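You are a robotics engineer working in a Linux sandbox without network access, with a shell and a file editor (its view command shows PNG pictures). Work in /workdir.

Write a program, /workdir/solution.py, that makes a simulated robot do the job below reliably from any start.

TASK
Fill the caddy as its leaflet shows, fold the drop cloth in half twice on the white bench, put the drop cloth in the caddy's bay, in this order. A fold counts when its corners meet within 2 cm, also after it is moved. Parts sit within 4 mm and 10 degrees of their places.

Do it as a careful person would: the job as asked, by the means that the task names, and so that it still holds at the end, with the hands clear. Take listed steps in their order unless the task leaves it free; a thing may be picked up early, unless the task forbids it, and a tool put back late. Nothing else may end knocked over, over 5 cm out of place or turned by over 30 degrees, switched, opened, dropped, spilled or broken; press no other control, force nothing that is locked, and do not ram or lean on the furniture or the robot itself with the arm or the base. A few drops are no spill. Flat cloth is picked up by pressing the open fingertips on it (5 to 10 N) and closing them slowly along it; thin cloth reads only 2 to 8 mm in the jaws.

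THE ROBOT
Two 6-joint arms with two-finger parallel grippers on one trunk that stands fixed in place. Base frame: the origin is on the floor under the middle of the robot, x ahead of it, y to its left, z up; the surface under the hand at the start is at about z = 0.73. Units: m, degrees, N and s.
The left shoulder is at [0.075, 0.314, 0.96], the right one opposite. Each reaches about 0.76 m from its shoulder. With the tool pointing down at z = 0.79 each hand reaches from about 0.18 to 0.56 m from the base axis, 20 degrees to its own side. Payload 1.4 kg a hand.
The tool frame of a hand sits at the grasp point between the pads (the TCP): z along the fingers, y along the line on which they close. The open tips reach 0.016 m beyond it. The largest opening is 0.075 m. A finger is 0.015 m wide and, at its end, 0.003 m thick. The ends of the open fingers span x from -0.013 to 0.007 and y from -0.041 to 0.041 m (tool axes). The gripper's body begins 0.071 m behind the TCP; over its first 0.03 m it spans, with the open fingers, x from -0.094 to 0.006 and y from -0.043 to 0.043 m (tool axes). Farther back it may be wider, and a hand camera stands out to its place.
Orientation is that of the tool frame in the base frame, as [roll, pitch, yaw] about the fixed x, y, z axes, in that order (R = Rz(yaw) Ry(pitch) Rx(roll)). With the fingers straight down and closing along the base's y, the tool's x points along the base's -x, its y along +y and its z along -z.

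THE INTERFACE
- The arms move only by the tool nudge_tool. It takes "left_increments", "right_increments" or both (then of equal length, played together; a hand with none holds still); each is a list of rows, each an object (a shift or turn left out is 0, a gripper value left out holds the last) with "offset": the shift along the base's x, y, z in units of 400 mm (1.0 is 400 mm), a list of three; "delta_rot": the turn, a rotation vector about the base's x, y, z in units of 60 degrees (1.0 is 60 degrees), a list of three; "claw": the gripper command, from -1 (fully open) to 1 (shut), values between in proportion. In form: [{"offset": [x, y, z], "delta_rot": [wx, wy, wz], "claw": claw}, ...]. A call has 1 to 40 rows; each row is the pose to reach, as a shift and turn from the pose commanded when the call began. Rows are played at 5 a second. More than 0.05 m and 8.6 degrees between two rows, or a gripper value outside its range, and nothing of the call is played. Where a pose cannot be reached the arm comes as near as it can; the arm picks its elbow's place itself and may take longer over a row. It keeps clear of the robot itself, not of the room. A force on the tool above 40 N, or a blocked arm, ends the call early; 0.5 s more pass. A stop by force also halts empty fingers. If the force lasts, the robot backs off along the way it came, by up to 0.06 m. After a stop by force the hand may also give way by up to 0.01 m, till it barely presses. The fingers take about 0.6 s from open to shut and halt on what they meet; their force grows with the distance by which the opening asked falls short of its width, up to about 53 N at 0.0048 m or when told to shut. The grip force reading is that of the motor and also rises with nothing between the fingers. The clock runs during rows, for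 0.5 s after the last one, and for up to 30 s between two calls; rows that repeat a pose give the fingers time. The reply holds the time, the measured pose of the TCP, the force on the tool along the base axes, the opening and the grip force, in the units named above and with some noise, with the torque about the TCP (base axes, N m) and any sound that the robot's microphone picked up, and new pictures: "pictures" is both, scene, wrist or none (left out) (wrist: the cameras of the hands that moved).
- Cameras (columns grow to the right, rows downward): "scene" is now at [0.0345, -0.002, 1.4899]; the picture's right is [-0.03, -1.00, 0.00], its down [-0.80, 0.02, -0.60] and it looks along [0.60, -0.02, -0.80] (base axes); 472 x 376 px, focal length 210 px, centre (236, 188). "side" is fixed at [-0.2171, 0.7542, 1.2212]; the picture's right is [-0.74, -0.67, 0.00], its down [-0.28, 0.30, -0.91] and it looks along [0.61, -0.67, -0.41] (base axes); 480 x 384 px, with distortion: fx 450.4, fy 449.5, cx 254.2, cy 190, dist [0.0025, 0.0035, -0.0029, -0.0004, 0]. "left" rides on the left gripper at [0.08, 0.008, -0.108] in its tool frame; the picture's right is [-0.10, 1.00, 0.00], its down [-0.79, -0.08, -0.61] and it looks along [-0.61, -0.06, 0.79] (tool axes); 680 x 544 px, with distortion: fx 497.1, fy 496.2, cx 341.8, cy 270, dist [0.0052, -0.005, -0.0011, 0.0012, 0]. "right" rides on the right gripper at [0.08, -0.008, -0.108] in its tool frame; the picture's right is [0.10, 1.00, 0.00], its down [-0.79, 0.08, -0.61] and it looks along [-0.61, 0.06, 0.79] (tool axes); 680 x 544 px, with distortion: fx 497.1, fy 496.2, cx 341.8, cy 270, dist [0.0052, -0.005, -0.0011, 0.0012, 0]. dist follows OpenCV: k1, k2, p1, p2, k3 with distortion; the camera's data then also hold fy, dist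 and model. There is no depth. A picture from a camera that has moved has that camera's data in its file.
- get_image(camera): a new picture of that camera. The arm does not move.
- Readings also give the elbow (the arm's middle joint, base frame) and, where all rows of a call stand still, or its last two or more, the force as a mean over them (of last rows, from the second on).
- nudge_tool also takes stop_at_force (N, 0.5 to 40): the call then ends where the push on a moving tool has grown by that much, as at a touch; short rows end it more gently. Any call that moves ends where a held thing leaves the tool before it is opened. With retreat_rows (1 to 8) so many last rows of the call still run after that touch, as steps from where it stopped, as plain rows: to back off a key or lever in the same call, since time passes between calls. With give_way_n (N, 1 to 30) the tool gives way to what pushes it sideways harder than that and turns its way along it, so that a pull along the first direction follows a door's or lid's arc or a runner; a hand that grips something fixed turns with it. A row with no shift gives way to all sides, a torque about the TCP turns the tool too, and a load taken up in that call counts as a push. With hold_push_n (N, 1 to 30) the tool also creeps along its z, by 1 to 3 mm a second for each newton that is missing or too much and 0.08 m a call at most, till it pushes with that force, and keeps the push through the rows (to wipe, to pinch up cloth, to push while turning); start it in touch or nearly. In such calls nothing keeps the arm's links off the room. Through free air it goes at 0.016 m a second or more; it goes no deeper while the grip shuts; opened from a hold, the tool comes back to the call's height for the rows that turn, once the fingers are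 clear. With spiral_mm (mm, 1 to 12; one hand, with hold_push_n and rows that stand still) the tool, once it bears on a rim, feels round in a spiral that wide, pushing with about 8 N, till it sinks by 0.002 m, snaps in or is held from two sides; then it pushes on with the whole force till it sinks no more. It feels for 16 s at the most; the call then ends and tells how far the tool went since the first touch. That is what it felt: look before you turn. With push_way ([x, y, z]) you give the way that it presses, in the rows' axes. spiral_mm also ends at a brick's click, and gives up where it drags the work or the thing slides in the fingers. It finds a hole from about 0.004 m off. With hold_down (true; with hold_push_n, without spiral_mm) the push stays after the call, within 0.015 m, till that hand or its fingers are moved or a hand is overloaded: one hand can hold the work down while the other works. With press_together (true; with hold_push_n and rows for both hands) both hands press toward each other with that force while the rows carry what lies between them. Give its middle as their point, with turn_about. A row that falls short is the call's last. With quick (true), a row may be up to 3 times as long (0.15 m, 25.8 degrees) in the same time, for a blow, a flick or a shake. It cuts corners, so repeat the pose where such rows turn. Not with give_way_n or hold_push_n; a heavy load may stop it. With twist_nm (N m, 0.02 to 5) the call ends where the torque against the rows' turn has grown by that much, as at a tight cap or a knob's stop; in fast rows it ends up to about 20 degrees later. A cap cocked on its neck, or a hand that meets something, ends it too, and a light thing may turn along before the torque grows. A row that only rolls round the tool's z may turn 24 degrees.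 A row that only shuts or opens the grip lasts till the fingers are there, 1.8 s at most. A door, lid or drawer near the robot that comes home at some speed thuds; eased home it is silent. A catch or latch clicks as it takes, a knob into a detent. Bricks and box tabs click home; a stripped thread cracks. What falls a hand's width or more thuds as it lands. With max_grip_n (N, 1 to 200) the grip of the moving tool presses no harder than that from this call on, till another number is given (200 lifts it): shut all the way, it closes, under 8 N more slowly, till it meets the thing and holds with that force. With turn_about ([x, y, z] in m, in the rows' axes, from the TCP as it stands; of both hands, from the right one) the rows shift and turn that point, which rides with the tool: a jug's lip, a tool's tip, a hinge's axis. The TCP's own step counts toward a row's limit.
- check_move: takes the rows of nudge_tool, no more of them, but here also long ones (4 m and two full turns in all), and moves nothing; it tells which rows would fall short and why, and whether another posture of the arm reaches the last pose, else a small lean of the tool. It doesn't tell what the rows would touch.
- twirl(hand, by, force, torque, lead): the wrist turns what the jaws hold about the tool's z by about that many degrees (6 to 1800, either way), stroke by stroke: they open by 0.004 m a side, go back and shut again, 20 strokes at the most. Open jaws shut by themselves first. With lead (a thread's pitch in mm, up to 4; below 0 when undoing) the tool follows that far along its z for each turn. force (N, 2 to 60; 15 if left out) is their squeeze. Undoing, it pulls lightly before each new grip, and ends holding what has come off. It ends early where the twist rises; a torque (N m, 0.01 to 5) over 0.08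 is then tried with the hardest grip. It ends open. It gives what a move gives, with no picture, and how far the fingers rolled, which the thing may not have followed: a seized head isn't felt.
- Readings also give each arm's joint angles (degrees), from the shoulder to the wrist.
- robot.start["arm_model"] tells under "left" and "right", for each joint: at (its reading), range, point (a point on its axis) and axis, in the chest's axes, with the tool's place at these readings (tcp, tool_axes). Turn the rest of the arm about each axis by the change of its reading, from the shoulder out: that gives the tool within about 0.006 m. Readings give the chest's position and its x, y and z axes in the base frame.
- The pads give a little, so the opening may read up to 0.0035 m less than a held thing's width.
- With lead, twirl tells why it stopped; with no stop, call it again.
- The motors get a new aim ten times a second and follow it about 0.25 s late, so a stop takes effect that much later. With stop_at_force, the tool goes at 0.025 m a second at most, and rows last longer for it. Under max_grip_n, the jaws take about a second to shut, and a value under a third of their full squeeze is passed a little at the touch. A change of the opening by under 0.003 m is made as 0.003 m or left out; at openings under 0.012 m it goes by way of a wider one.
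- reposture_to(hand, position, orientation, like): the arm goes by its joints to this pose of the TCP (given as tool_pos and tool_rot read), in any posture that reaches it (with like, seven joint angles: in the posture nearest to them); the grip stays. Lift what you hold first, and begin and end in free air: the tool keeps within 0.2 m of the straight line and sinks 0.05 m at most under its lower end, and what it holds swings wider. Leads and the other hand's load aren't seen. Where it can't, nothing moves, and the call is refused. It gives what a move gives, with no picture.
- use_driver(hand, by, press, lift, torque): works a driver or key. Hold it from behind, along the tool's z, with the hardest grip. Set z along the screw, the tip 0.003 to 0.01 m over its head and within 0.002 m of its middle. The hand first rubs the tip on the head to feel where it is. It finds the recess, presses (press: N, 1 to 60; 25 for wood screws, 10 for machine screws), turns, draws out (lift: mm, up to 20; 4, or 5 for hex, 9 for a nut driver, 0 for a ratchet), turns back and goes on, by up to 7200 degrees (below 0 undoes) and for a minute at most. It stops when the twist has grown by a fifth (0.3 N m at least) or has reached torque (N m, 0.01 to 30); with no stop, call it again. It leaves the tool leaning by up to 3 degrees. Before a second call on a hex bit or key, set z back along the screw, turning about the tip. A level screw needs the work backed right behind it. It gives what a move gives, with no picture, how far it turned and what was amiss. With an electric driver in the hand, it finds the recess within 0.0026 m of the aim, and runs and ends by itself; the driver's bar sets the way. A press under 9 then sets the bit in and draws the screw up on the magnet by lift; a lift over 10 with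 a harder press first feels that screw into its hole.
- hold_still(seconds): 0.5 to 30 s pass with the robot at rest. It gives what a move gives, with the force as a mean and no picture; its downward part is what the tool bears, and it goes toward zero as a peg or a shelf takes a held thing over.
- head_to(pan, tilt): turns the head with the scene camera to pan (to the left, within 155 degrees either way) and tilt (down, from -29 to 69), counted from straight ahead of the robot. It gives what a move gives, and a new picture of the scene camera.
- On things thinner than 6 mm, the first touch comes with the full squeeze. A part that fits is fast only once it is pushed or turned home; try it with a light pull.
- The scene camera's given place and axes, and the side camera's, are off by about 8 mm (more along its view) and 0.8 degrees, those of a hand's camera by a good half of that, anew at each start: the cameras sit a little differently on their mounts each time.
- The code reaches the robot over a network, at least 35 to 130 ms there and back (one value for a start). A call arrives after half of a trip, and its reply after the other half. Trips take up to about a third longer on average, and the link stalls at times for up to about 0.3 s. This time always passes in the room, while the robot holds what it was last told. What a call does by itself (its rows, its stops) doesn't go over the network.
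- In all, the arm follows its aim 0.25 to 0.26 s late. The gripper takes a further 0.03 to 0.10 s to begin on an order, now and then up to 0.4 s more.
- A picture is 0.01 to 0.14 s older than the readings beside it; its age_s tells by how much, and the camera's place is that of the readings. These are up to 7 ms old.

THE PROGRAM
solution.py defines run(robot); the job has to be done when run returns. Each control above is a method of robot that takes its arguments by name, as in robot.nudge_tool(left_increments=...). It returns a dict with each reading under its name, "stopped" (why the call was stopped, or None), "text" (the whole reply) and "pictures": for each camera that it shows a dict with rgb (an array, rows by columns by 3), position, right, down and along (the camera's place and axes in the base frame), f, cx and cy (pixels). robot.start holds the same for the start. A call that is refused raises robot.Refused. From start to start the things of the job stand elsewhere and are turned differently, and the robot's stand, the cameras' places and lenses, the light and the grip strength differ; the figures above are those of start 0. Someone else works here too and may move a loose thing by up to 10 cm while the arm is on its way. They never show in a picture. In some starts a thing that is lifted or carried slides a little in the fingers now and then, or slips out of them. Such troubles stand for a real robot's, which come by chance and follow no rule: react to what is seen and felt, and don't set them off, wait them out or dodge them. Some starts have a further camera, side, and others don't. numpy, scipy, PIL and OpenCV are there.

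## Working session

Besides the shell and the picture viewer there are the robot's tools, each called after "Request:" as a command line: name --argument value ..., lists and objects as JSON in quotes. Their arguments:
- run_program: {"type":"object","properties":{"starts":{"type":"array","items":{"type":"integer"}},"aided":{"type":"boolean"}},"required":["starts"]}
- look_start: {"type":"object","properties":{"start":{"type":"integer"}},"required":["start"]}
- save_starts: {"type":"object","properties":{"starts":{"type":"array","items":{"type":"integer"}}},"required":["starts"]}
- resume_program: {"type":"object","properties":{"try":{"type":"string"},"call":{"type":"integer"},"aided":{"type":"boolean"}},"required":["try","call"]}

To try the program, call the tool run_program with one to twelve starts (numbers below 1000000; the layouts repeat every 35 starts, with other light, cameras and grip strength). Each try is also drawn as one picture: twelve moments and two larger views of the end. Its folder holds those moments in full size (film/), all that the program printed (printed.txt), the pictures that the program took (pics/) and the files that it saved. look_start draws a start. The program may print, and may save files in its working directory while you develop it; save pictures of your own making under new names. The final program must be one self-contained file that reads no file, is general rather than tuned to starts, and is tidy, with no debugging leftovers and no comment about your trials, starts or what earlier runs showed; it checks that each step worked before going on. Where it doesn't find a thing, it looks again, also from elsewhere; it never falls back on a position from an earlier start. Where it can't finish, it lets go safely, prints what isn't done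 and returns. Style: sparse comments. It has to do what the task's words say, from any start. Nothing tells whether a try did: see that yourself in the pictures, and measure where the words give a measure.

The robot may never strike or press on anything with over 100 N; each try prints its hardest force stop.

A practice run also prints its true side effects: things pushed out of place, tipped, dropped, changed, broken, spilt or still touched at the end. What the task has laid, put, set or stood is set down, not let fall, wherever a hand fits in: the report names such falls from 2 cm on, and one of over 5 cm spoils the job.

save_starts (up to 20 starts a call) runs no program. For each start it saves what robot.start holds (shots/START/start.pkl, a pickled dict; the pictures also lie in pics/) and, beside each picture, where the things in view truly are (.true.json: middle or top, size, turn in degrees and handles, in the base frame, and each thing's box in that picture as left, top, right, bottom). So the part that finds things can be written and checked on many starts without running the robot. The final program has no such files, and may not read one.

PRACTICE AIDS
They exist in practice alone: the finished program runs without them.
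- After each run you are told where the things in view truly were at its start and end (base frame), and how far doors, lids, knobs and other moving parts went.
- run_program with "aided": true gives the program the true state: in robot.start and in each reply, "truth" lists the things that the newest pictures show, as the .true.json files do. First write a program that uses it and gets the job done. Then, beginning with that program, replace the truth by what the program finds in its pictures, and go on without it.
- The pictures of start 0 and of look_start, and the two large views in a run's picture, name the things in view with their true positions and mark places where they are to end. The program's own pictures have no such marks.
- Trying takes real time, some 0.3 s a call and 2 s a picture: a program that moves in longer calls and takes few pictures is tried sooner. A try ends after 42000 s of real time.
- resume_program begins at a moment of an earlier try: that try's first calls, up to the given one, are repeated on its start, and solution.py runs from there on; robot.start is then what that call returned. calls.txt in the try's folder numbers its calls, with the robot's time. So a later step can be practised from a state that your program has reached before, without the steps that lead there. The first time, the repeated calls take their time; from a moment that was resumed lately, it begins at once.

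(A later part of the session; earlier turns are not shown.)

Request:
run_program --starts '[0,1,2,3,4,6,7,8,9,11,12,18]' --aided true

```text
start 0: the program ran to its end; ended at 282 s after 175 calls; force stops 0; side effects: kit pot0 on the floor; drop cloth is still touched; picture: runs/037_start0/film.png
truly, at the start (base frame, m): paint caddy middle [0.477, -0.334, 0.748], turned 174.0 degrees; red paint pot middle [0.37, 0.204, 0.746], turned 5.0 degrees; yellow paint pot middle [0.491, 0.382, 0.764], turned -98.0 degrees; green paint pot middle [0.624, 0.397, 0.752], turned -158.0 degrees; blue paint pot middle [0.409, 0.296, 0.764], turned 72.0 degrees; white paint pot middle [0.642, 0.271, 0.752], turned -72.0 degrees; black paint pot middle [0.273, 0.393, 0.752], turned -167.0 degrees; stencil brush middle [0.566, 0.363, 0.791], turned -94.0 degrees; stencil brush middle [0.562, 0.311, 0.791], turned -94.0 degrees; stencil brush middle [0.558, 0.259, 0.791], turned -94.0 degrees; drop cloth middle [0.495, 0.08, 0.731], its own corners [[0.296, 0.226, 0.731], [0.297, -0.068, 0.731], [0.693, -0.066, 0.731], [0.693, 0.225, 0.731]], 99% lying open; white bench top [0.595, -0.17, 0.73], turned -90.0 degrees; caddy's bay top [0.471, -0.388, 0.736], turned 174.0 degrees; brown project board middle [0.457, 0.318, 0.745], turned -94.0 degrees
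truly, at the end (base frame, m): paint caddy middle [0.477, -0.334, 0.748], turned 174.0 degrees; yellow paint pot middle [0.491, 0.382, 0.764], turned -98.0 degrees; green paint pot middle [0.624, 0.397, 0.752], turned -158.0 degrees; blue paint pot middle [0.409, 0.296, 0.764], turned 72.0 degrees; white paint pot middle [0.642, 0.271, 0.752], turned -72.0 degrees; black paint pot middle [0.273, 0.393, 0.752], turned -167.0 degrees; stencil brush middle [0.566, 0.363, 0.791], turned -94.0 degrees; stencil brush middle [0.562, 0.311, 0.791], turned -94.0 degrees; stencil brush middle [0.558, 0.259, 0.791], turned -94.0 degrees; drop cloth middle [0.463, 0.0, 0.746], its own corners [[0.354, -0.052, 0.731], [0.325, -0.035, 0.741], [0.436, -0.05, 0.732], [0.435, -0.047, 0.731]], 22% lying open; white bench top [0.595, -0.17, 0.73], turned -90.0 degrees; caddy's bay top [0.471, -0.388, 0.736], turned 174.0 degrees; brown project board middle [0.457, 0.318, 0.745], turned -94.0 degrees; paint caddy leaflet middle [0.824, 0.056, 0.863], turned -92.0 degrees
ERR

start 1: the program ran to its end; ended at 277 s after 186 calls; force stops 0; side effects: drop cloth is still touched; picture: runs/037_start1/film.png
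truly, at the start (base frame, m): paint caddy middle [0.388, -0.405, 0.748], turned -81.0 degrees; red paint pot middle [0.282, 0.275, 0.764], turned -7.0 degrees; yellow paint pot middle [0.55, 0.272, 0.745], turned 87.0 degrees; green paint pot middle [0.23, 0.196, 0.764], turned 110.0 degrees; blue paint pot middle [0.359, 0.35, 0.752], turned -53.0 degrees; black paint pot middle [0.302, 0.342, 0.752], turned 129.0 degrees; stencil brush middle [0.475, 0.298, 0.791], turned -90.0 degrees; stencil brush middle [0.475, 0.246, 0.791], turned -90.0 degrees; stencil brush middle [0.475, 0.194, 0.791], turned -90.0 degrees; drop cloth middle [0.395, -0.02, 0.731], its own corners [[0.195, 0.127, 0.731], [0.197, -0.168, 0.731], [0.593, -0.166, 0.731], [0.593, 0.125, 0.731]], 99% lying open; white bench top [0.495, -0.27, 0.73], turned -90.0 degrees; caddy's bay top [0.442, -0.397, 0.736], turned -81.0 degrees; brown project board middle [0.37, 0.245, 0.745], turned -90.0 degrees; paint caddy leaflet middle [0.714, -0.039, 0.863], turned -90.0 degrees
truly, at the end (base frame, m): paint caddy middle [0.388, -0.405, 0.748], turned -81.0 degrees; red paint pot middle [0.282, 0.275, 0.764], turned -7.0 degrees; yellow paint pot middle [0.55, 0.272, 0.745], turned 87.0 degrees; green paint pot middle [0.23, 0.196, 0.764], turned 110.0 degrees; blue paint pot middle [0.359, 0.35, 0.752], turned -53.0 degrees; black paint pot middle [0.302, 0.342, 0.752], turned 129.0 degrees; stencil brush middle [0.475, 0.298, 0.791], turned -90.0 degrees; stencil brush middle [0.475, 0.246, 0.791], turned -90.0 degrees; stencil brush middle [0.475, 0.194, 0.791], turned -90.0 degrees; drop cloth middle [0.476, -0.02, 0.75], its own corners [[0.354, -0.05, 0.777], [0.351, -0.068, 0.744],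 [0.492, -0.164, 0.734], [0.49, -0.006, 0.731]], 27% lying open; white bench top [0.495, -0.27, 0.73], turned -90.0 degrees; brown project board middle [0.37, 0.245, 0.745], turned -90.0 degrees; paint caddy leaflet middle [0.714, -0.039, 0.863], turned -90.0 degrees; tile collage leaflet middle [0.564, 0.03, 0.508], turned -90.0 degrees
ERR

start 2: the program ran to its end; ended at 223 s after 142 calls; force stops 0; side effects: drop cloth is still touched; picture: runs/037_start2/film.png
truly, at the start (base frame, m): paint caddy middle [0.532, -0.352, 0.748], turned -73.0 degrees; red paint pot middle [0.638, 0.333, 0.745], turned 95.0 degrees; yellow paint pot middle [0.51, 0.31, 0.764], turned 71.0 degrees; green paint pot middle [0.354, 0.388, 0.745], turned 7.0 degrees; blue paint pot middle [0.295, 0.261, 0.752], turned -104.0 degrees; white paint pot middle [0.542, 0.205, 0.752], turned -159.0 degrees; black paint pot middle [0.552, 0.422, 0.752], turned 22.0 degrees; stencil brush middle [0.557, 0.351, 0.791], turned -84.0 degrees; stencil brush middle [0.563, 0.3, 0.791], turned -84.0 degrees; stencil brush middle [0.568, 0.248, 0.791], turned -84.0 degrees; drop cloth middle [0.445, 0.03, 0.731], its own corners [[0.245, 0.177, 0.731], [0.247, -0.118, 0.731], [0.643, -0.116, 0.731], [0.643, 0.175, 0.731]], 99% lying open; white bench top [0.545, -0.22, 0.73], turned -90.0 degrees; caddy's bay top [0.585, -0.336, 0.736], turned -73.0 degrees; brown project board middle [0.459, 0.288, 0.745], turned -84.0 degrees
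truly, at the end (base frame, m): paint caddy middle [0.532, -0.352, 0.748], turned -73.0 degrees; red paint pot middle [0.638, 0.333, 0.745], turned 95.0 degrees; yellow paint pot middle [0.51, 0.31, 0.764], turned 71.0 degrees; green paint pot middle [0.354, 0.388, 0.745], turned 7.0 degrees; blue paint pot middle [0.295, 0.261, 0.752], turned -104.0 degrees; white paint pot middle [0.542, 0.205, 0.752], turned -159.0 degrees; black paint pot middle [0.552, 0.422, 0.752], turned 22.0 degrees; stencil brush middle [0.557, 0.351, 0.791], turned -84.0 degrees; stencil brush middle [0.563, 0.3, 0.791], turned -84.0 degrees; stencil brush middle [0.568, 0.248, 0.791], turned -84.0 degrees; drop cloth middle [0.495, -0.009, 0.742], its own corners [[0.384, -0.014, 0.731], [0.347, 0.019, 0.742], [0.449, -0.137, 0.733], [0.518, -0.021, 0.731]], 31% lying open; caddy's bay top [0.585, -0.336, 0.736], turned -73.0 degrees; brown project board middle [0.459, 0.288, 0.745], turned -84.0 degrees; paint caddy leaflet middle [0.76, 0.082, 0.863], turned -90.0 degrees; tile collage leaflet middle [0.614, 0.08, 0.508], turned -90.0 degrees
ERR

start 3: the program ran to its end; ended at 311 s after 159 calls; force stops 0; side effects: none; picture: runs/037_start3/film.png
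truly, at the start (base frame, m): paint caddy middle [0.483, -0.323, 0.748], turned 82.0 degrees; red paint pot middle [0.518, 0.361, 0.752], turned 51.0 degrees; yellow paint pot middle [0.646, 0.196, 0.752], turned -145.0 degrees; green paint pot middle [0.62, 0.272, 0.752], turned 55.0 degrees; blue paint pot middle [0.488, 0.179, 0.764], turned -91.0 degrees; white paint pot middle [0.393, 0.356, 0.745], turned 176.0 degrees; black paint pot middle [0.305, 0.362, 0.752], turned -56.0 degrees; stencil brush middle [0.543, 0.273, 0.791], turned -94.0 degrees; stencil brush middle [0.539, 0.221, 0.791], turned -94.0 degrees; stencil brush middle [0.535, 0.169, 0.791], turned -94.0 degrees; drop cloth middle [0.495, -0.02, 0.731], its own corners [[0.295, 0.127, 0.731], [0.297, -0.168, 0.731], [0.693, -0.166, 0.731], [0.693, 0.125, 0.731]], 99% lying open; white bench top [0.595, -0.27, 0.73], turned -90.0 degrees; caddy's bay top [0.428, -0.316, 0.736], turned 82.0 degrees; brown project board middle [0.434, 0.229, 0.745], turned -94.0 degrees
truly, at the end (base frame, m): paint caddy middle [0.483, -0.323, 0.748], turned 82.0 degrees; red paint pot middle [0.518, 0.361, 0.752], turned 51.0 degrees; yellow paint pot middle [0.646, 0.196, 0.752], turned -145.0 degrees; green paint pot middle [0.62, 0.272, 0.752], turned 55.0 degrees; blue paint pot middle [0.49, 0.177, 0.764], turned -91.0 degrees; white paint pot middle [0.393, 0.356, 0.745], turned 176.0 degrees; black paint pot middle [0.305, 0.362, 0.752], turned -56.0 degrees; stencil brush middle [0.543, 0.273, 0.791], turned -94.0 degrees; stencil brush middle [0.539, 0.221, 0.791], turned -94.0 degrees; stencil brush middle [0.535, 0.169, 0.791], turned -94.0 degrees; drop cloth middle [0.384, -0.295, 0.747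], its own corners [[0.303, -0.382, 0.737], [0.313, -0.366, 0.754], [0.313, -0.383, 0.745], [0.331, -0.388, 0.741]], 22% lying open; white bench top [0.595, -0.27, 0.73], turned -90.0 degrees; caddy's bay top [0.428, -0.316, 0.736], turned 82.0 degrees

start 4: the program ran to its end; ended at 232 s after 143 calls; force stops 0; side effects: kit pot4 is still touched; drop cloth is still touched; picture: runs/037_start4/film.png
truly, at the start (base frame, m): paint caddy middle [0.398, -0.36, 0.748], turned -153.0 degrees; red paint pot middle [0.535, 0.333, 0.752], turned 75.0 degrees; yellow paint pot middle [0.27, 0.401, 0.752], turned 2.0 degrees; green paint pot middle [0.279, 0.333, 0.764], turned 177.0 degrees; blue paint pot middle [0.203, 0.309, 0.764], turned -104.0 degrees; white paint pot middle [0.294, 0.187, 0.746], turned -6.0 degrees; black paint pot middle [0.481, 0.147, 0.746], turned 8.0 degrees; stencil brush middle [0.45, 0.336, 0.791], turned -98.0 degrees; stencil brush middle [0.443, 0.285, 0.791], turned -98.0 degrees; stencil brush middle [0.436, 0.233, 0.791], turned -98.0 degrees; drop cloth middle [0.406, 0.027, 0.731], its own corners [[0.209, 0.178, 0.731], [0.205, -0.117, 0.731], [0.601, -0.123, 0.731], [0.607, 0.167, 0.731]], 100% lying open; white bench top [0.495, -0.22, 0.73], turned -90.0 degrees; caddy's bay top [0.423, -0.409, 0.736], turned -153.0 degrees; brown project board middle [0.339, 0.299, 0.745], turned -98.0 degrees; paint caddy leaflet middle [0.718, 0.006, 0.863], turned -90.0 degrees
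truly, at the end (base frame, m): paint caddy middle [0.398, -0.36, 0.748], turned -153.0 degrees; red paint pot middle [0.535, 0.333, 0.752], turned 75.0 degrees; yellow paint pot middle [0.27, 0.401, 0.752], turned 2.0 degrees; green paint pot middle [0.279, 0.333, 0.764], turned 177.0 degrees; blue paint pot middle [0.203, 0.309, 0.764], turned -104.0 degrees; black paint pot middle [0.609, 0.158, 0.745], turned 0.0 degrees; stencil brush middle [0.45, 0.336, 0.791], turned -98.0 degrees; stencil brush middle [0.443, 0.285, 0.791], turned -98.0 degrees; stencil brush middle [0.436, 0.233, 0.791], turned -98.0 degrees; drop cloth middle [0.484, 0.013, 0.748], its own corners [[0.374, 0.005, 0.732], [0.361, -0.01, 0.731], [0.415, -0.061, 0.733], [0.476, 0.045, 0.731]], 22% lying open; white bench top [0.495, -0.22, 0.73], turned -90.0 degrees; paint caddy leaflet middle [0.718, 0.006, 0.863], turned -90.0 degrees; brown project board middle [0.339, 0.299, 0.745], turned -98.0 degrees
ERR

start 6: the program ran to its end; ended at 286 s after 157 calls; force stops 0; side effects: none; picture: runs/037_start6/film.png
truly, at the start (base frame, m): paint caddy middle [0.516, -0.459, 0.748], turned -179.0 degrees; red paint pot middle [0.415, 0.311, 0.764], turned 32.0 degrees; yellow paint pot middle [0.267, 0.342, 0.752], turned 85.0 degrees; green paint pot middle [0.601, 0.346, 0.752], turned 9.0 degrees; blue paint pot middle [0.332, 0.358, 0.752], turned 160.0 degrees; white paint pot middle [0.623, 0.158, 0.752], turned -1.0 degrees; black paint pot middle [0.503, 0.158, 0.752], turned -47.0 degrees; stencil brush middle [0.55, 0.302, 0.791], turned -90.0 degrees; stencil brush middle [0.55, 0.25, 0.791], turned -90.0 degrees; stencil brush middle [0.55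, 0.198, 0.791], turned -90.0 degrees; drop cloth middle [0.495, -0.02, 0.731], its own corners [[0.295, 0.127, 0.731], [0.297, -0.168, 0.731], [0.693, -0.166, 0.731], [0.693, 0.125, 0.731]], 99% lying open; white bench top [0.595, -0.27, 0.73], turned -90.0 degrees; caddy's bay top [0.517, -0.514, 0.736], turned -179.0 degrees; brown project board middle [0.445, 0.25, 0.745], turned -90.0 degrees
truly, at the end (base frame, m): paint caddy middle [0.516, -0.459, 0.748], turned -179.0 degrees; red paint pot middle [0.415, 0.311, 0.764], turned 32.0 degrees; yellow paint pot middle [0.267, 0.342, 0.752], turned 85.0 degrees; green paint pot middle [0.601, 0.346, 0.752], turned 9.0 degrees; blue paint pot middle [0.332, 0.358, 0.752], turned 160.0 degrees; white paint pot middle [0.623, 0.158, 0.752], turned -1.0 degrees; black paint pot middle [0.503, 0.158, 0.752], turned -47.0 degrees; stencil brush middle [0.55, 0.302, 0.791], turned -90.0 degrees; stencil brush middle [0.55, 0.25, 0.791], turned -90.0 degrees; stencil brush middle [0.55, 0.198, 0.791], turned -90.0 degrees; drop cloth middle [0.489, -0.544, 0.748], its own corners [[0.583, -0.609, 0.737], [0.595, -0.605, 0.755], [0.607, -0.503, 0.739], [0.498, -0.553, 0.737]], 27% lying open; white bench top [0.595, -0.27, 0.73], turned -90.0 degrees; caddy's bay top [0.517, -0.514, 0.736], turned -179.0 degrees

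start 7: the program ran to its end; ended at 244 s after 150 calls; force stops 0; side effects: drop cloth is still touched; picture: runs/037_start7/film.png
truly, at the start (base frame, m): paint caddy middle [0.419, -0.316, 0.748], turned -94.0 degrees; red paint pot middle [0.333, 0.286, 0.764], turned 71.0 degrees; yellow paint pot middle [0.566, 0.276, 0.752], turned 147.0 degrees; green paint pot middle [0.38, 0.372, 0.752], turned 52.0 degrees; blue paint pot middle [0.483, 0.399, 0.752], turned -45.0 degrees; white paint pot middle [0.235, 0.415, 0.752], turned -143.0 degrees; black paint pot middle [0.268, 0.224, 0.764], turned -127.0 degrees; stencil brush middle [0.469, 0.334, 0.791], turned -85.0 degrees; stencil brush middle [0.474, 0.283, 0.791], turned -85.0 degrees; stencil brush middle [0.479, 0.231, 0.791], turned -85.0 degrees; drop cloth middle [0.431, 0.046, 0.732], its own corners [[0.24, 0.199, 0.75], [0.226, -0.092, 0.731], [0.623, -0.109, 0.731], [0.635, 0.181, 0.731]], 100% lying open; white bench top [0.545, -0.22, 0.73], turned -90.0 degrees; caddy's bay top [0.474, -0.319, 0.736], turned -94.0 degrees; brown project board middle [0.369, 0.273, 0.745], turned -85.0 degrees
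truly, at the end (base frame, m): paint caddy middle [0.419, -0.316, 0.748], turned -94.0 degrees; red paint pot middle [0.333, 0.286, 0.764], turned 71.0 degrees; yellow paint pot middle [0.566, 0.276, 0.752], turned 147.0 degrees; green paint pot middle [0.38, 0.372, 0.752], turned 52.0 degrees; blue paint pot middle [0.483, 0.399, 0.752], turned -45.0 degrees; white paint pot middle [0.235, 0.415, 0.752], turned -143.0 degrees; black paint pot middle [0.268, 0.224, 0.764], turned -127.0 degrees; stencil brush middle [0.469, 0.334, 0.791], turned -85.0 degrees; stencil brush middle [0.474, 0.283, 0.791], turned -85.0 degrees; stencil brush middle [0.479, 0.231, 0.791], turned -85.0 degrees; drop cloth middle [0.442, 0.025, 0.75], its own corners [[0.326, -0.002, 0.741], [0.428, -0.029, 0.738], [0.425, -0.035, 0.749], [0.329, -0.015, 0.736]], 18% lying open; white bench top [0.545, -0.22, 0.73], turned -90.0 degrees; brown project board middle [0.369, 0.273, 0.745], turned -85.0 degrees; paint caddy leaflet middle [0.763, 0.074, 0.863], turned -93.0 degrees; tile collage leaflet middle [0.614, 0.08, 0.508], turned -90.0 degrees
ERR

start 8: the program ran to its end; ended at 294 s after 162 calls; force stops 0; side effects: none; picture: runs/037_start8/film.png
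truly, at the start (base frame, m): paint caddy middle [0.437, -0.273, 0.748], turned -94.0 degrees; red paint pot middle [0.31, 0.425, 0.752], turned -180.0 degrees; yellow paint pot middle [0.407, 0.43, 0.752], turned 80.0 degrees; green paint pot middle [0.593, 0.278, 0.745], turned -83.0 degrees; blue paint pot middle [0.293, 0.256, 0.764], turned 173.0 degrees; white paint pot middle [0.55, 0.4, 0.752], turned -136.0 degrees; black paint pot middle [0.21, 0.289, 0.752], turned -1.0 degrees; stencil brush middle [0.515, 0.341, 0.791], turned -84.0 degrees; stencil brush middle [0.521, 0.29, 0.791], turned -84.0 degrees; stencil brush middle [0.526, 0.238, 0.791], turned -84.0 degrees; drop cloth middle [0.445, 0.049, 0.731], its own corners [[0.236, 0.182, 0.731], [0.257, -0.112, 0.731], [0.653, -0.083, 0.731], [0.632, 0.206, 0.731]], 100% lying open; caddy's bay top [0.492, -0.277, 0.736], turned -94.0 degrees; brown project board middle [0.416, 0.279, 0.745], turned -84.0 degrees
truly, at the end (base frame, m): paint caddy middle [0.437, -0.273, 0.748], turned -94.0 degrees; red paint pot middle [0.31, 0.425, 0.752], turned -180.0 degrees; yellow paint pot middle [0.407, 0.43, 0.752], turned 80.0 degrees; green paint pot middle [0.593, 0.278, 0.745], turned -83.0 degrees; blue paint pot middle [0.293, 0.256, 0.764], turned 173.0 degrees; white paint pot middle [0.55, 0.4, 0.752], turned -136.0 degrees; black paint pot middle [0.21, 0.289, 0.752], turned -1.0 degrees; stencil brush middle [0.515, 0.341, 0.791], turned -84.0 degrees; stencil brush middle [0.521, 0.29, 0.791], turned -84.0 degrees; stencil brush middle [0.526, 0.238, 0.791], turned -84.0 degrees; drop cloth middle [0.449, -0.235, 0.754], its own corners [[0.407, -0.304, 0.737], [0.429, -0.329, 0.757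], [0.462, -0.35, 0.74], [0.457, -0.332, 0.737]], 21% lying open; caddy's bay top [0.492, -0.277, 0.736], turned -94.0 degrees

start 9: the program ran to its end; ended at 207 s after 123 calls; force stops 0; side effects: none; picture: runs/037_start9/film.png
truly, at the start (base frame, m): paint caddy middle [0.49, -0.295, 0.748], turned -86.0 degrees; red paint pot middle [0.347, 0.365, 0.752], turned 75.0 degrees; yellow paint pot middle [0.593, 0.386, 0.752], turned -2.0 degrees; green paint pot middle [0.468, 0.301, 0.764], turned -62.0 degrees; blue paint pot middle [0.326, 0.205, 0.764], turned -33.0 degrees; white paint pot middle [0.629, 0.299, 0.752], turned -100.0 degrees; black paint pot middle [0.463, 0.361, 0.752], turned 148.0 degrees; stencil brush middle [0.55, 0.302, 0.791], turned -90.0 degrees; stencil brush middle [0.55, 0.25, 0.791], turned -90.0 degrees; stencil brush middle [0.55, 0.198, 0.791], turned -90.0 degrees; drop cloth middle [0.462, -0.002, 0.731], its own corners [[0.263, 0.145, 0.731], [0.264, -0.15, 0.731], [0.66, -0.148, 0.731], [0.66, 0.142, 0.731]], 99% lying open; white bench top [0.595, -0.27, 0.73], turned -90.0 degrees; caddy's bay top [0.544, -0.291, 0.736], turned -86.0 degrees; brown project board middle [0.445, 0.25, 0.745], turned -90.0 degrees
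truly, at the end (base frame, m): paint caddy middle [0.49, -0.295, 0.748], turned -86.0 degrees; red paint pot middle [0.347, 0.365, 0.752], turned 75.0 degrees; yellow paint pot middle [0.593, 0.386, 0.752], turned -2.0 degrees; green paint pot middle [0.468, 0.301, 0.764], turned -62.0 degrees; blue paint pot middle [0.326, 0.205, 0.764], turned -33.0 degrees; white paint pot middle [0.629, 0.299, 0.752], turned -100.0 degrees; black paint pot middle [0.463, 0.361, 0.752], turned 148.0 degrees; stencil brush middle [0.55, 0.302, 0.791], turned -90.0 degrees; stencil brush middle [0.55, 0.25, 0.791], turned -90.0 degrees; stencil brush middle [0.55, 0.198, 0.791], turned -90.0 degrees; drop cloth middle [0.457, 0.024, 0.736], its own corners [[0.332, 0.018, 0.731], [0.334, -0.006, 0.739], [0.388, -0.023, 0.734], [0.445, 0.046, 0.731]], 29% lying open; white bench top [0.595, -0.27, 0.73], turned -90.0 degrees; brown project board middle [0.445, 0.25, 0.745], turned -90.0 degrees; paint caddy leaflet middle [0.826, -0.026, 0.863], turned -89.0 degrees; tile collage leaflet middle [0.664, 0.03, 0.508], turned -90.0 degrees
ERR

start 11: the program ran to its end; ended at 13 s after 3 calls; force stops 0; side effects: none; picture: runs/037_start11/film.png
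truly, at the start (base frame, m): paint caddy middle [0.437, -0.338, 0.748], turned -78.0 degrees; red paint pot middle [0.442, 0.268, 0.764], turned 62.0 degrees; yellow paint pot middle [0.423, 0.156, 0.746], turned -5.0 degrees; green paint pot middle [0.475, 0.429, 0.752], turned -92.0 degrees; blue paint pot middle [0.338, 0.417, 0.752], turned -1.0 degrees; white paint pot middle [0.218, 0.236, 0.752], turned -126.0 degrees; black paint pot middle [0.591, 0.325, 0.752], turned 175.0 degrees; stencil brush middle [0.501, 0.327, 0.791], turned -98.0 degrees; stencil brush middle [0.494, 0.276, 0.791], turned -98.0 degrees; stencil brush middle [0.486, 0.225, 0.791], turned -98.0 degrees; drop cloth middle [0.445, 0.03, 0.731], its own corners [[0.245, 0.177, 0.731], [0.247, -0.118, 0.731], [0.643, -0.116, 0.731], [0.643, 0.175, 0.731]], 99% lying open; white bench top [0.545, -0.22, 0.73], turned -90.0 degrees; caddy's bay top [0.49, -0.326, 0.736], turned -78.0 degrees; brown project board middle [0.39, 0.291, 0.745], turned -98.0 degrees
truly, at the end (base frame, m): paint caddy middle [0.437, -0.338, 0.748], turned -78.0 degrees; red paint pot middle [0.442, 0.268, 0.764], turned 62.0 degrees; yellow paint pot middle [0.423, 0.156, 0.746], turned -5.0 degrees; green paint pot middle [0.475, 0.429, 0.752], turned -92.0 degrees; blue paint pot middle [0.338, 0.417, 0.752], turned -1.0 degrees; white paint pot middle [0.218, 0.236, 0.752], turned -126.0 degrees; black paint pot middle [0.591, 0.325, 0.752], turned 175.0 degrees; stencil brush middle [0.501, 0.327, 0.791], turned -98.0 degrees; stencil brush middle [0.494, 0.276, 0.791], turned -98.0 degrees; stencil brush middle [0.486, 0.225, 0.791], turned -98.0 degrees; drop cloth middle [0.445, 0.03, 0.731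], its own corners [[0.245, 0.177, 0.731], [0.247, -0.118, 0.731], [0.643, -0.116, 0.731], [0.643, 0.175, 0.731]], 99% lying open; white bench top [0.545, -0.22, 0.73], turned -90.0 degrees; caddy's bay top [0.49, -0.326, 0.736], turned -78.0 degrees; brown project board middle [0.39, 0.291, 0.745], turned -98.0 degrees; paint caddy leaflet middle [0.749, 0.054, 0.863], turned -90.0 degrees
ERR

start 12: the program ran to its end; ended at 272 s after 182 calls; force stops 0; side effects: drop cloth is still touched; picture: runs/037_start12/film.png
truly, at the start (base frame, m): paint caddy middle [0.463, -0.342, 0.748], turned -95.0 degrees; red paint pot middle [0.3, 0.4, 0.752], turned 131.0 degrees; yellow paint pot middle [0.246, 0.281, 0.764], turned 99.0 degrees; green paint pot middle [0.268, 0.222, 0.764], turned -112.0 degrees; blue paint pot middle [0.575, 0.367, 0.752], turned 54.0 degrees; white paint pot middle [0.485, 0.413, 0.752], turned -81.0 degrees; black paint pot middle [0.553, 0.236, 0.752], turned -104.0 degrees; stencil brush middle [0.487, 0.341, 0.791], turned -87.0 degrees; stencil brush middle [0.49, 0.289, 0.791], turned -87.0 degrees; stencil brush middle [0.493, 0.237, 0.791], turned -87.0 degrees; drop cloth middle [0.445, 0.03, 0.731], its own corners [[0.245, 0.177, 0.731], [0.247, -0.118, 0.731], [0.643, -0.116, 0.731], [0.643, 0.175, 0.731]], 99% lying open; white bench top [0.545, -0.22, 0.73], turned -90.0 degrees; caddy's bay top [0.518, -0.347, 0.736], turned -95.0 degrees; brown project board middle [0.385, 0.283, 0.745], turned -87.0 degrees
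truly, at the end (base frame, m): paint caddy middle [0.463, -0.342, 0.748], turned -95.0 degrees; red paint pot middle [0.3, 0.4, 0.752], turned 131.0 degrees; yellow paint pot middle [0.246, 0.281, 0.764], turned 99.0 degrees; green paint pot middle [0.268, 0.222, 0.764], turned -112.0 degrees; blue paint pot middle [0.575, 0.367, 0.752], turned 54.0 degrees; white paint pot middle [0.485, 0.413, 0.752], turned -81.0 degrees; black paint pot middle [0.553, 0.236, 0.752], turned -104.0 degrees; stencil brush middle [0.487, 0.341, 0.791], turned -87.0 degrees; stencil brush middle [0.49, 0.289, 0.791], turned -87.0 degrees; stencil brush middle [0.493, 0.237, 0.791], turned -87.0 degrees; drop cloth middle [0.464, -0.006, 0.742], its own corners [[0.344, -0.02, 0.731], [0.336, -0.04, 0.738], [0.439, -0.144, 0.734], [0.485, 0.044, 0.731]], 29% lying open; white bench top [0.545, -0.22, 0.73], turned -90.0 degrees; brown project board middle [0.385, 0.283, 0.745], turned -87.0 degrees; paint caddy leaflet middle [0.771, 0.034, 0.863], turned -90.0 degrees; tile collage leaflet middle [0.614, 0.08, 0.508], turned -90.0 degrees
ERR

start 18: the program ran to its end; ended at 246 s after 155 calls; force stops 1, the hardest at 40 N; side effects: none; picture: runs/037_start18/film.png
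truly, at the start (base frame, m): paint caddy middle [0.55, -0.425, 0.748], turned 172.0 degrees; red paint pot middle [0.39, 0.203, 0.752], turned -174.0 degrees; yellow paint pot middle [0.358, 0.411, 0.745], turned -4.0 degrees; green paint pot middle [0.613, 0.23, 0.752], turned 85.0 degrees; blue paint pot middle [0.571, 0.407, 0.752], turned -103.0 degrees; white paint pot middle [0.479, 0.429, 0.752], turned -103.0 degrees; black paint pot middle [0.508, 0.265, 0.764], turned 114.0 degrees; stencil brush middle [0.55, 0.352, 0.791], turned -90.0 degrees; stencil brush middle [0.55, 0.3, 0.791], turned -90.0 degrees; stencil brush middle [0.55, 0.248, 0.791], turned -90.0 degrees; drop cloth middle [0.495, 0.03, 0.731], its own corners [[0.295, 0.177, 0.731], [0.297, -0.118, 0.731], [0.693, -0.116, 0.731], [0.693, 0.175, 0.731]], 99% lying open; white bench top [0.595, -0.22, 0.73], turned -90.0 degrees; caddy's bay top [0.542, -0.479, 0.736], turned 172.0 degrees; brown project board middle [0.445, 0.3, 0.745], turned -90.0 degrees
truly, at the end (base frame, m): paint caddy middle [0.55, -0.425, 0.748], turned 172.0 degrees; red paint pot middle [0.394, 0.203, 0.752], turned -173.0 degrees; yellow paint pot middle [0.358, 0.411, 0.745], turned -4.0 degrees; green paint pot middle [0.613, 0.23, 0.752], turned 85.0 degrees; blue paint pot middle [0.571, 0.407, 0.752], turned -103.0 degrees; white paint pot middle [0.479, 0.429, 0.752], turned -103.0 degrees; black paint pot middle [0.508, 0.265, 0.764], turned 114.0 degrees; stencil brush middle [0.55, 0.352, 0.791], turned -90.0 degrees; stencil brush middle [0.55, 0.3, 0.791], turned -90.0 degrees; stencil brush middle [0.55, 0.248, 0.791], turned -90.0 degrees; drop cloth middle [0.474, 0.039, 0.737], its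 own corners [[0.332, 0.041, 0.731], [0.338, 0.011, 0.731], [0.449, -0.102, 0.733], [0.526, 0.016, 0.731]], 38% lying open; white bench top [0.595, -0.22, 0.73], turned -90.0 degrees; caddy's bay top [0.542, -0.479, 0.736], turned 172.0 degrees; brown project board middle [0.445, 0.3, 0.745], turned -90.0 degrees; paint caddy leaflet middle [0.808, -0.02, 0.863], turned -88.0 degrees
ERR
```

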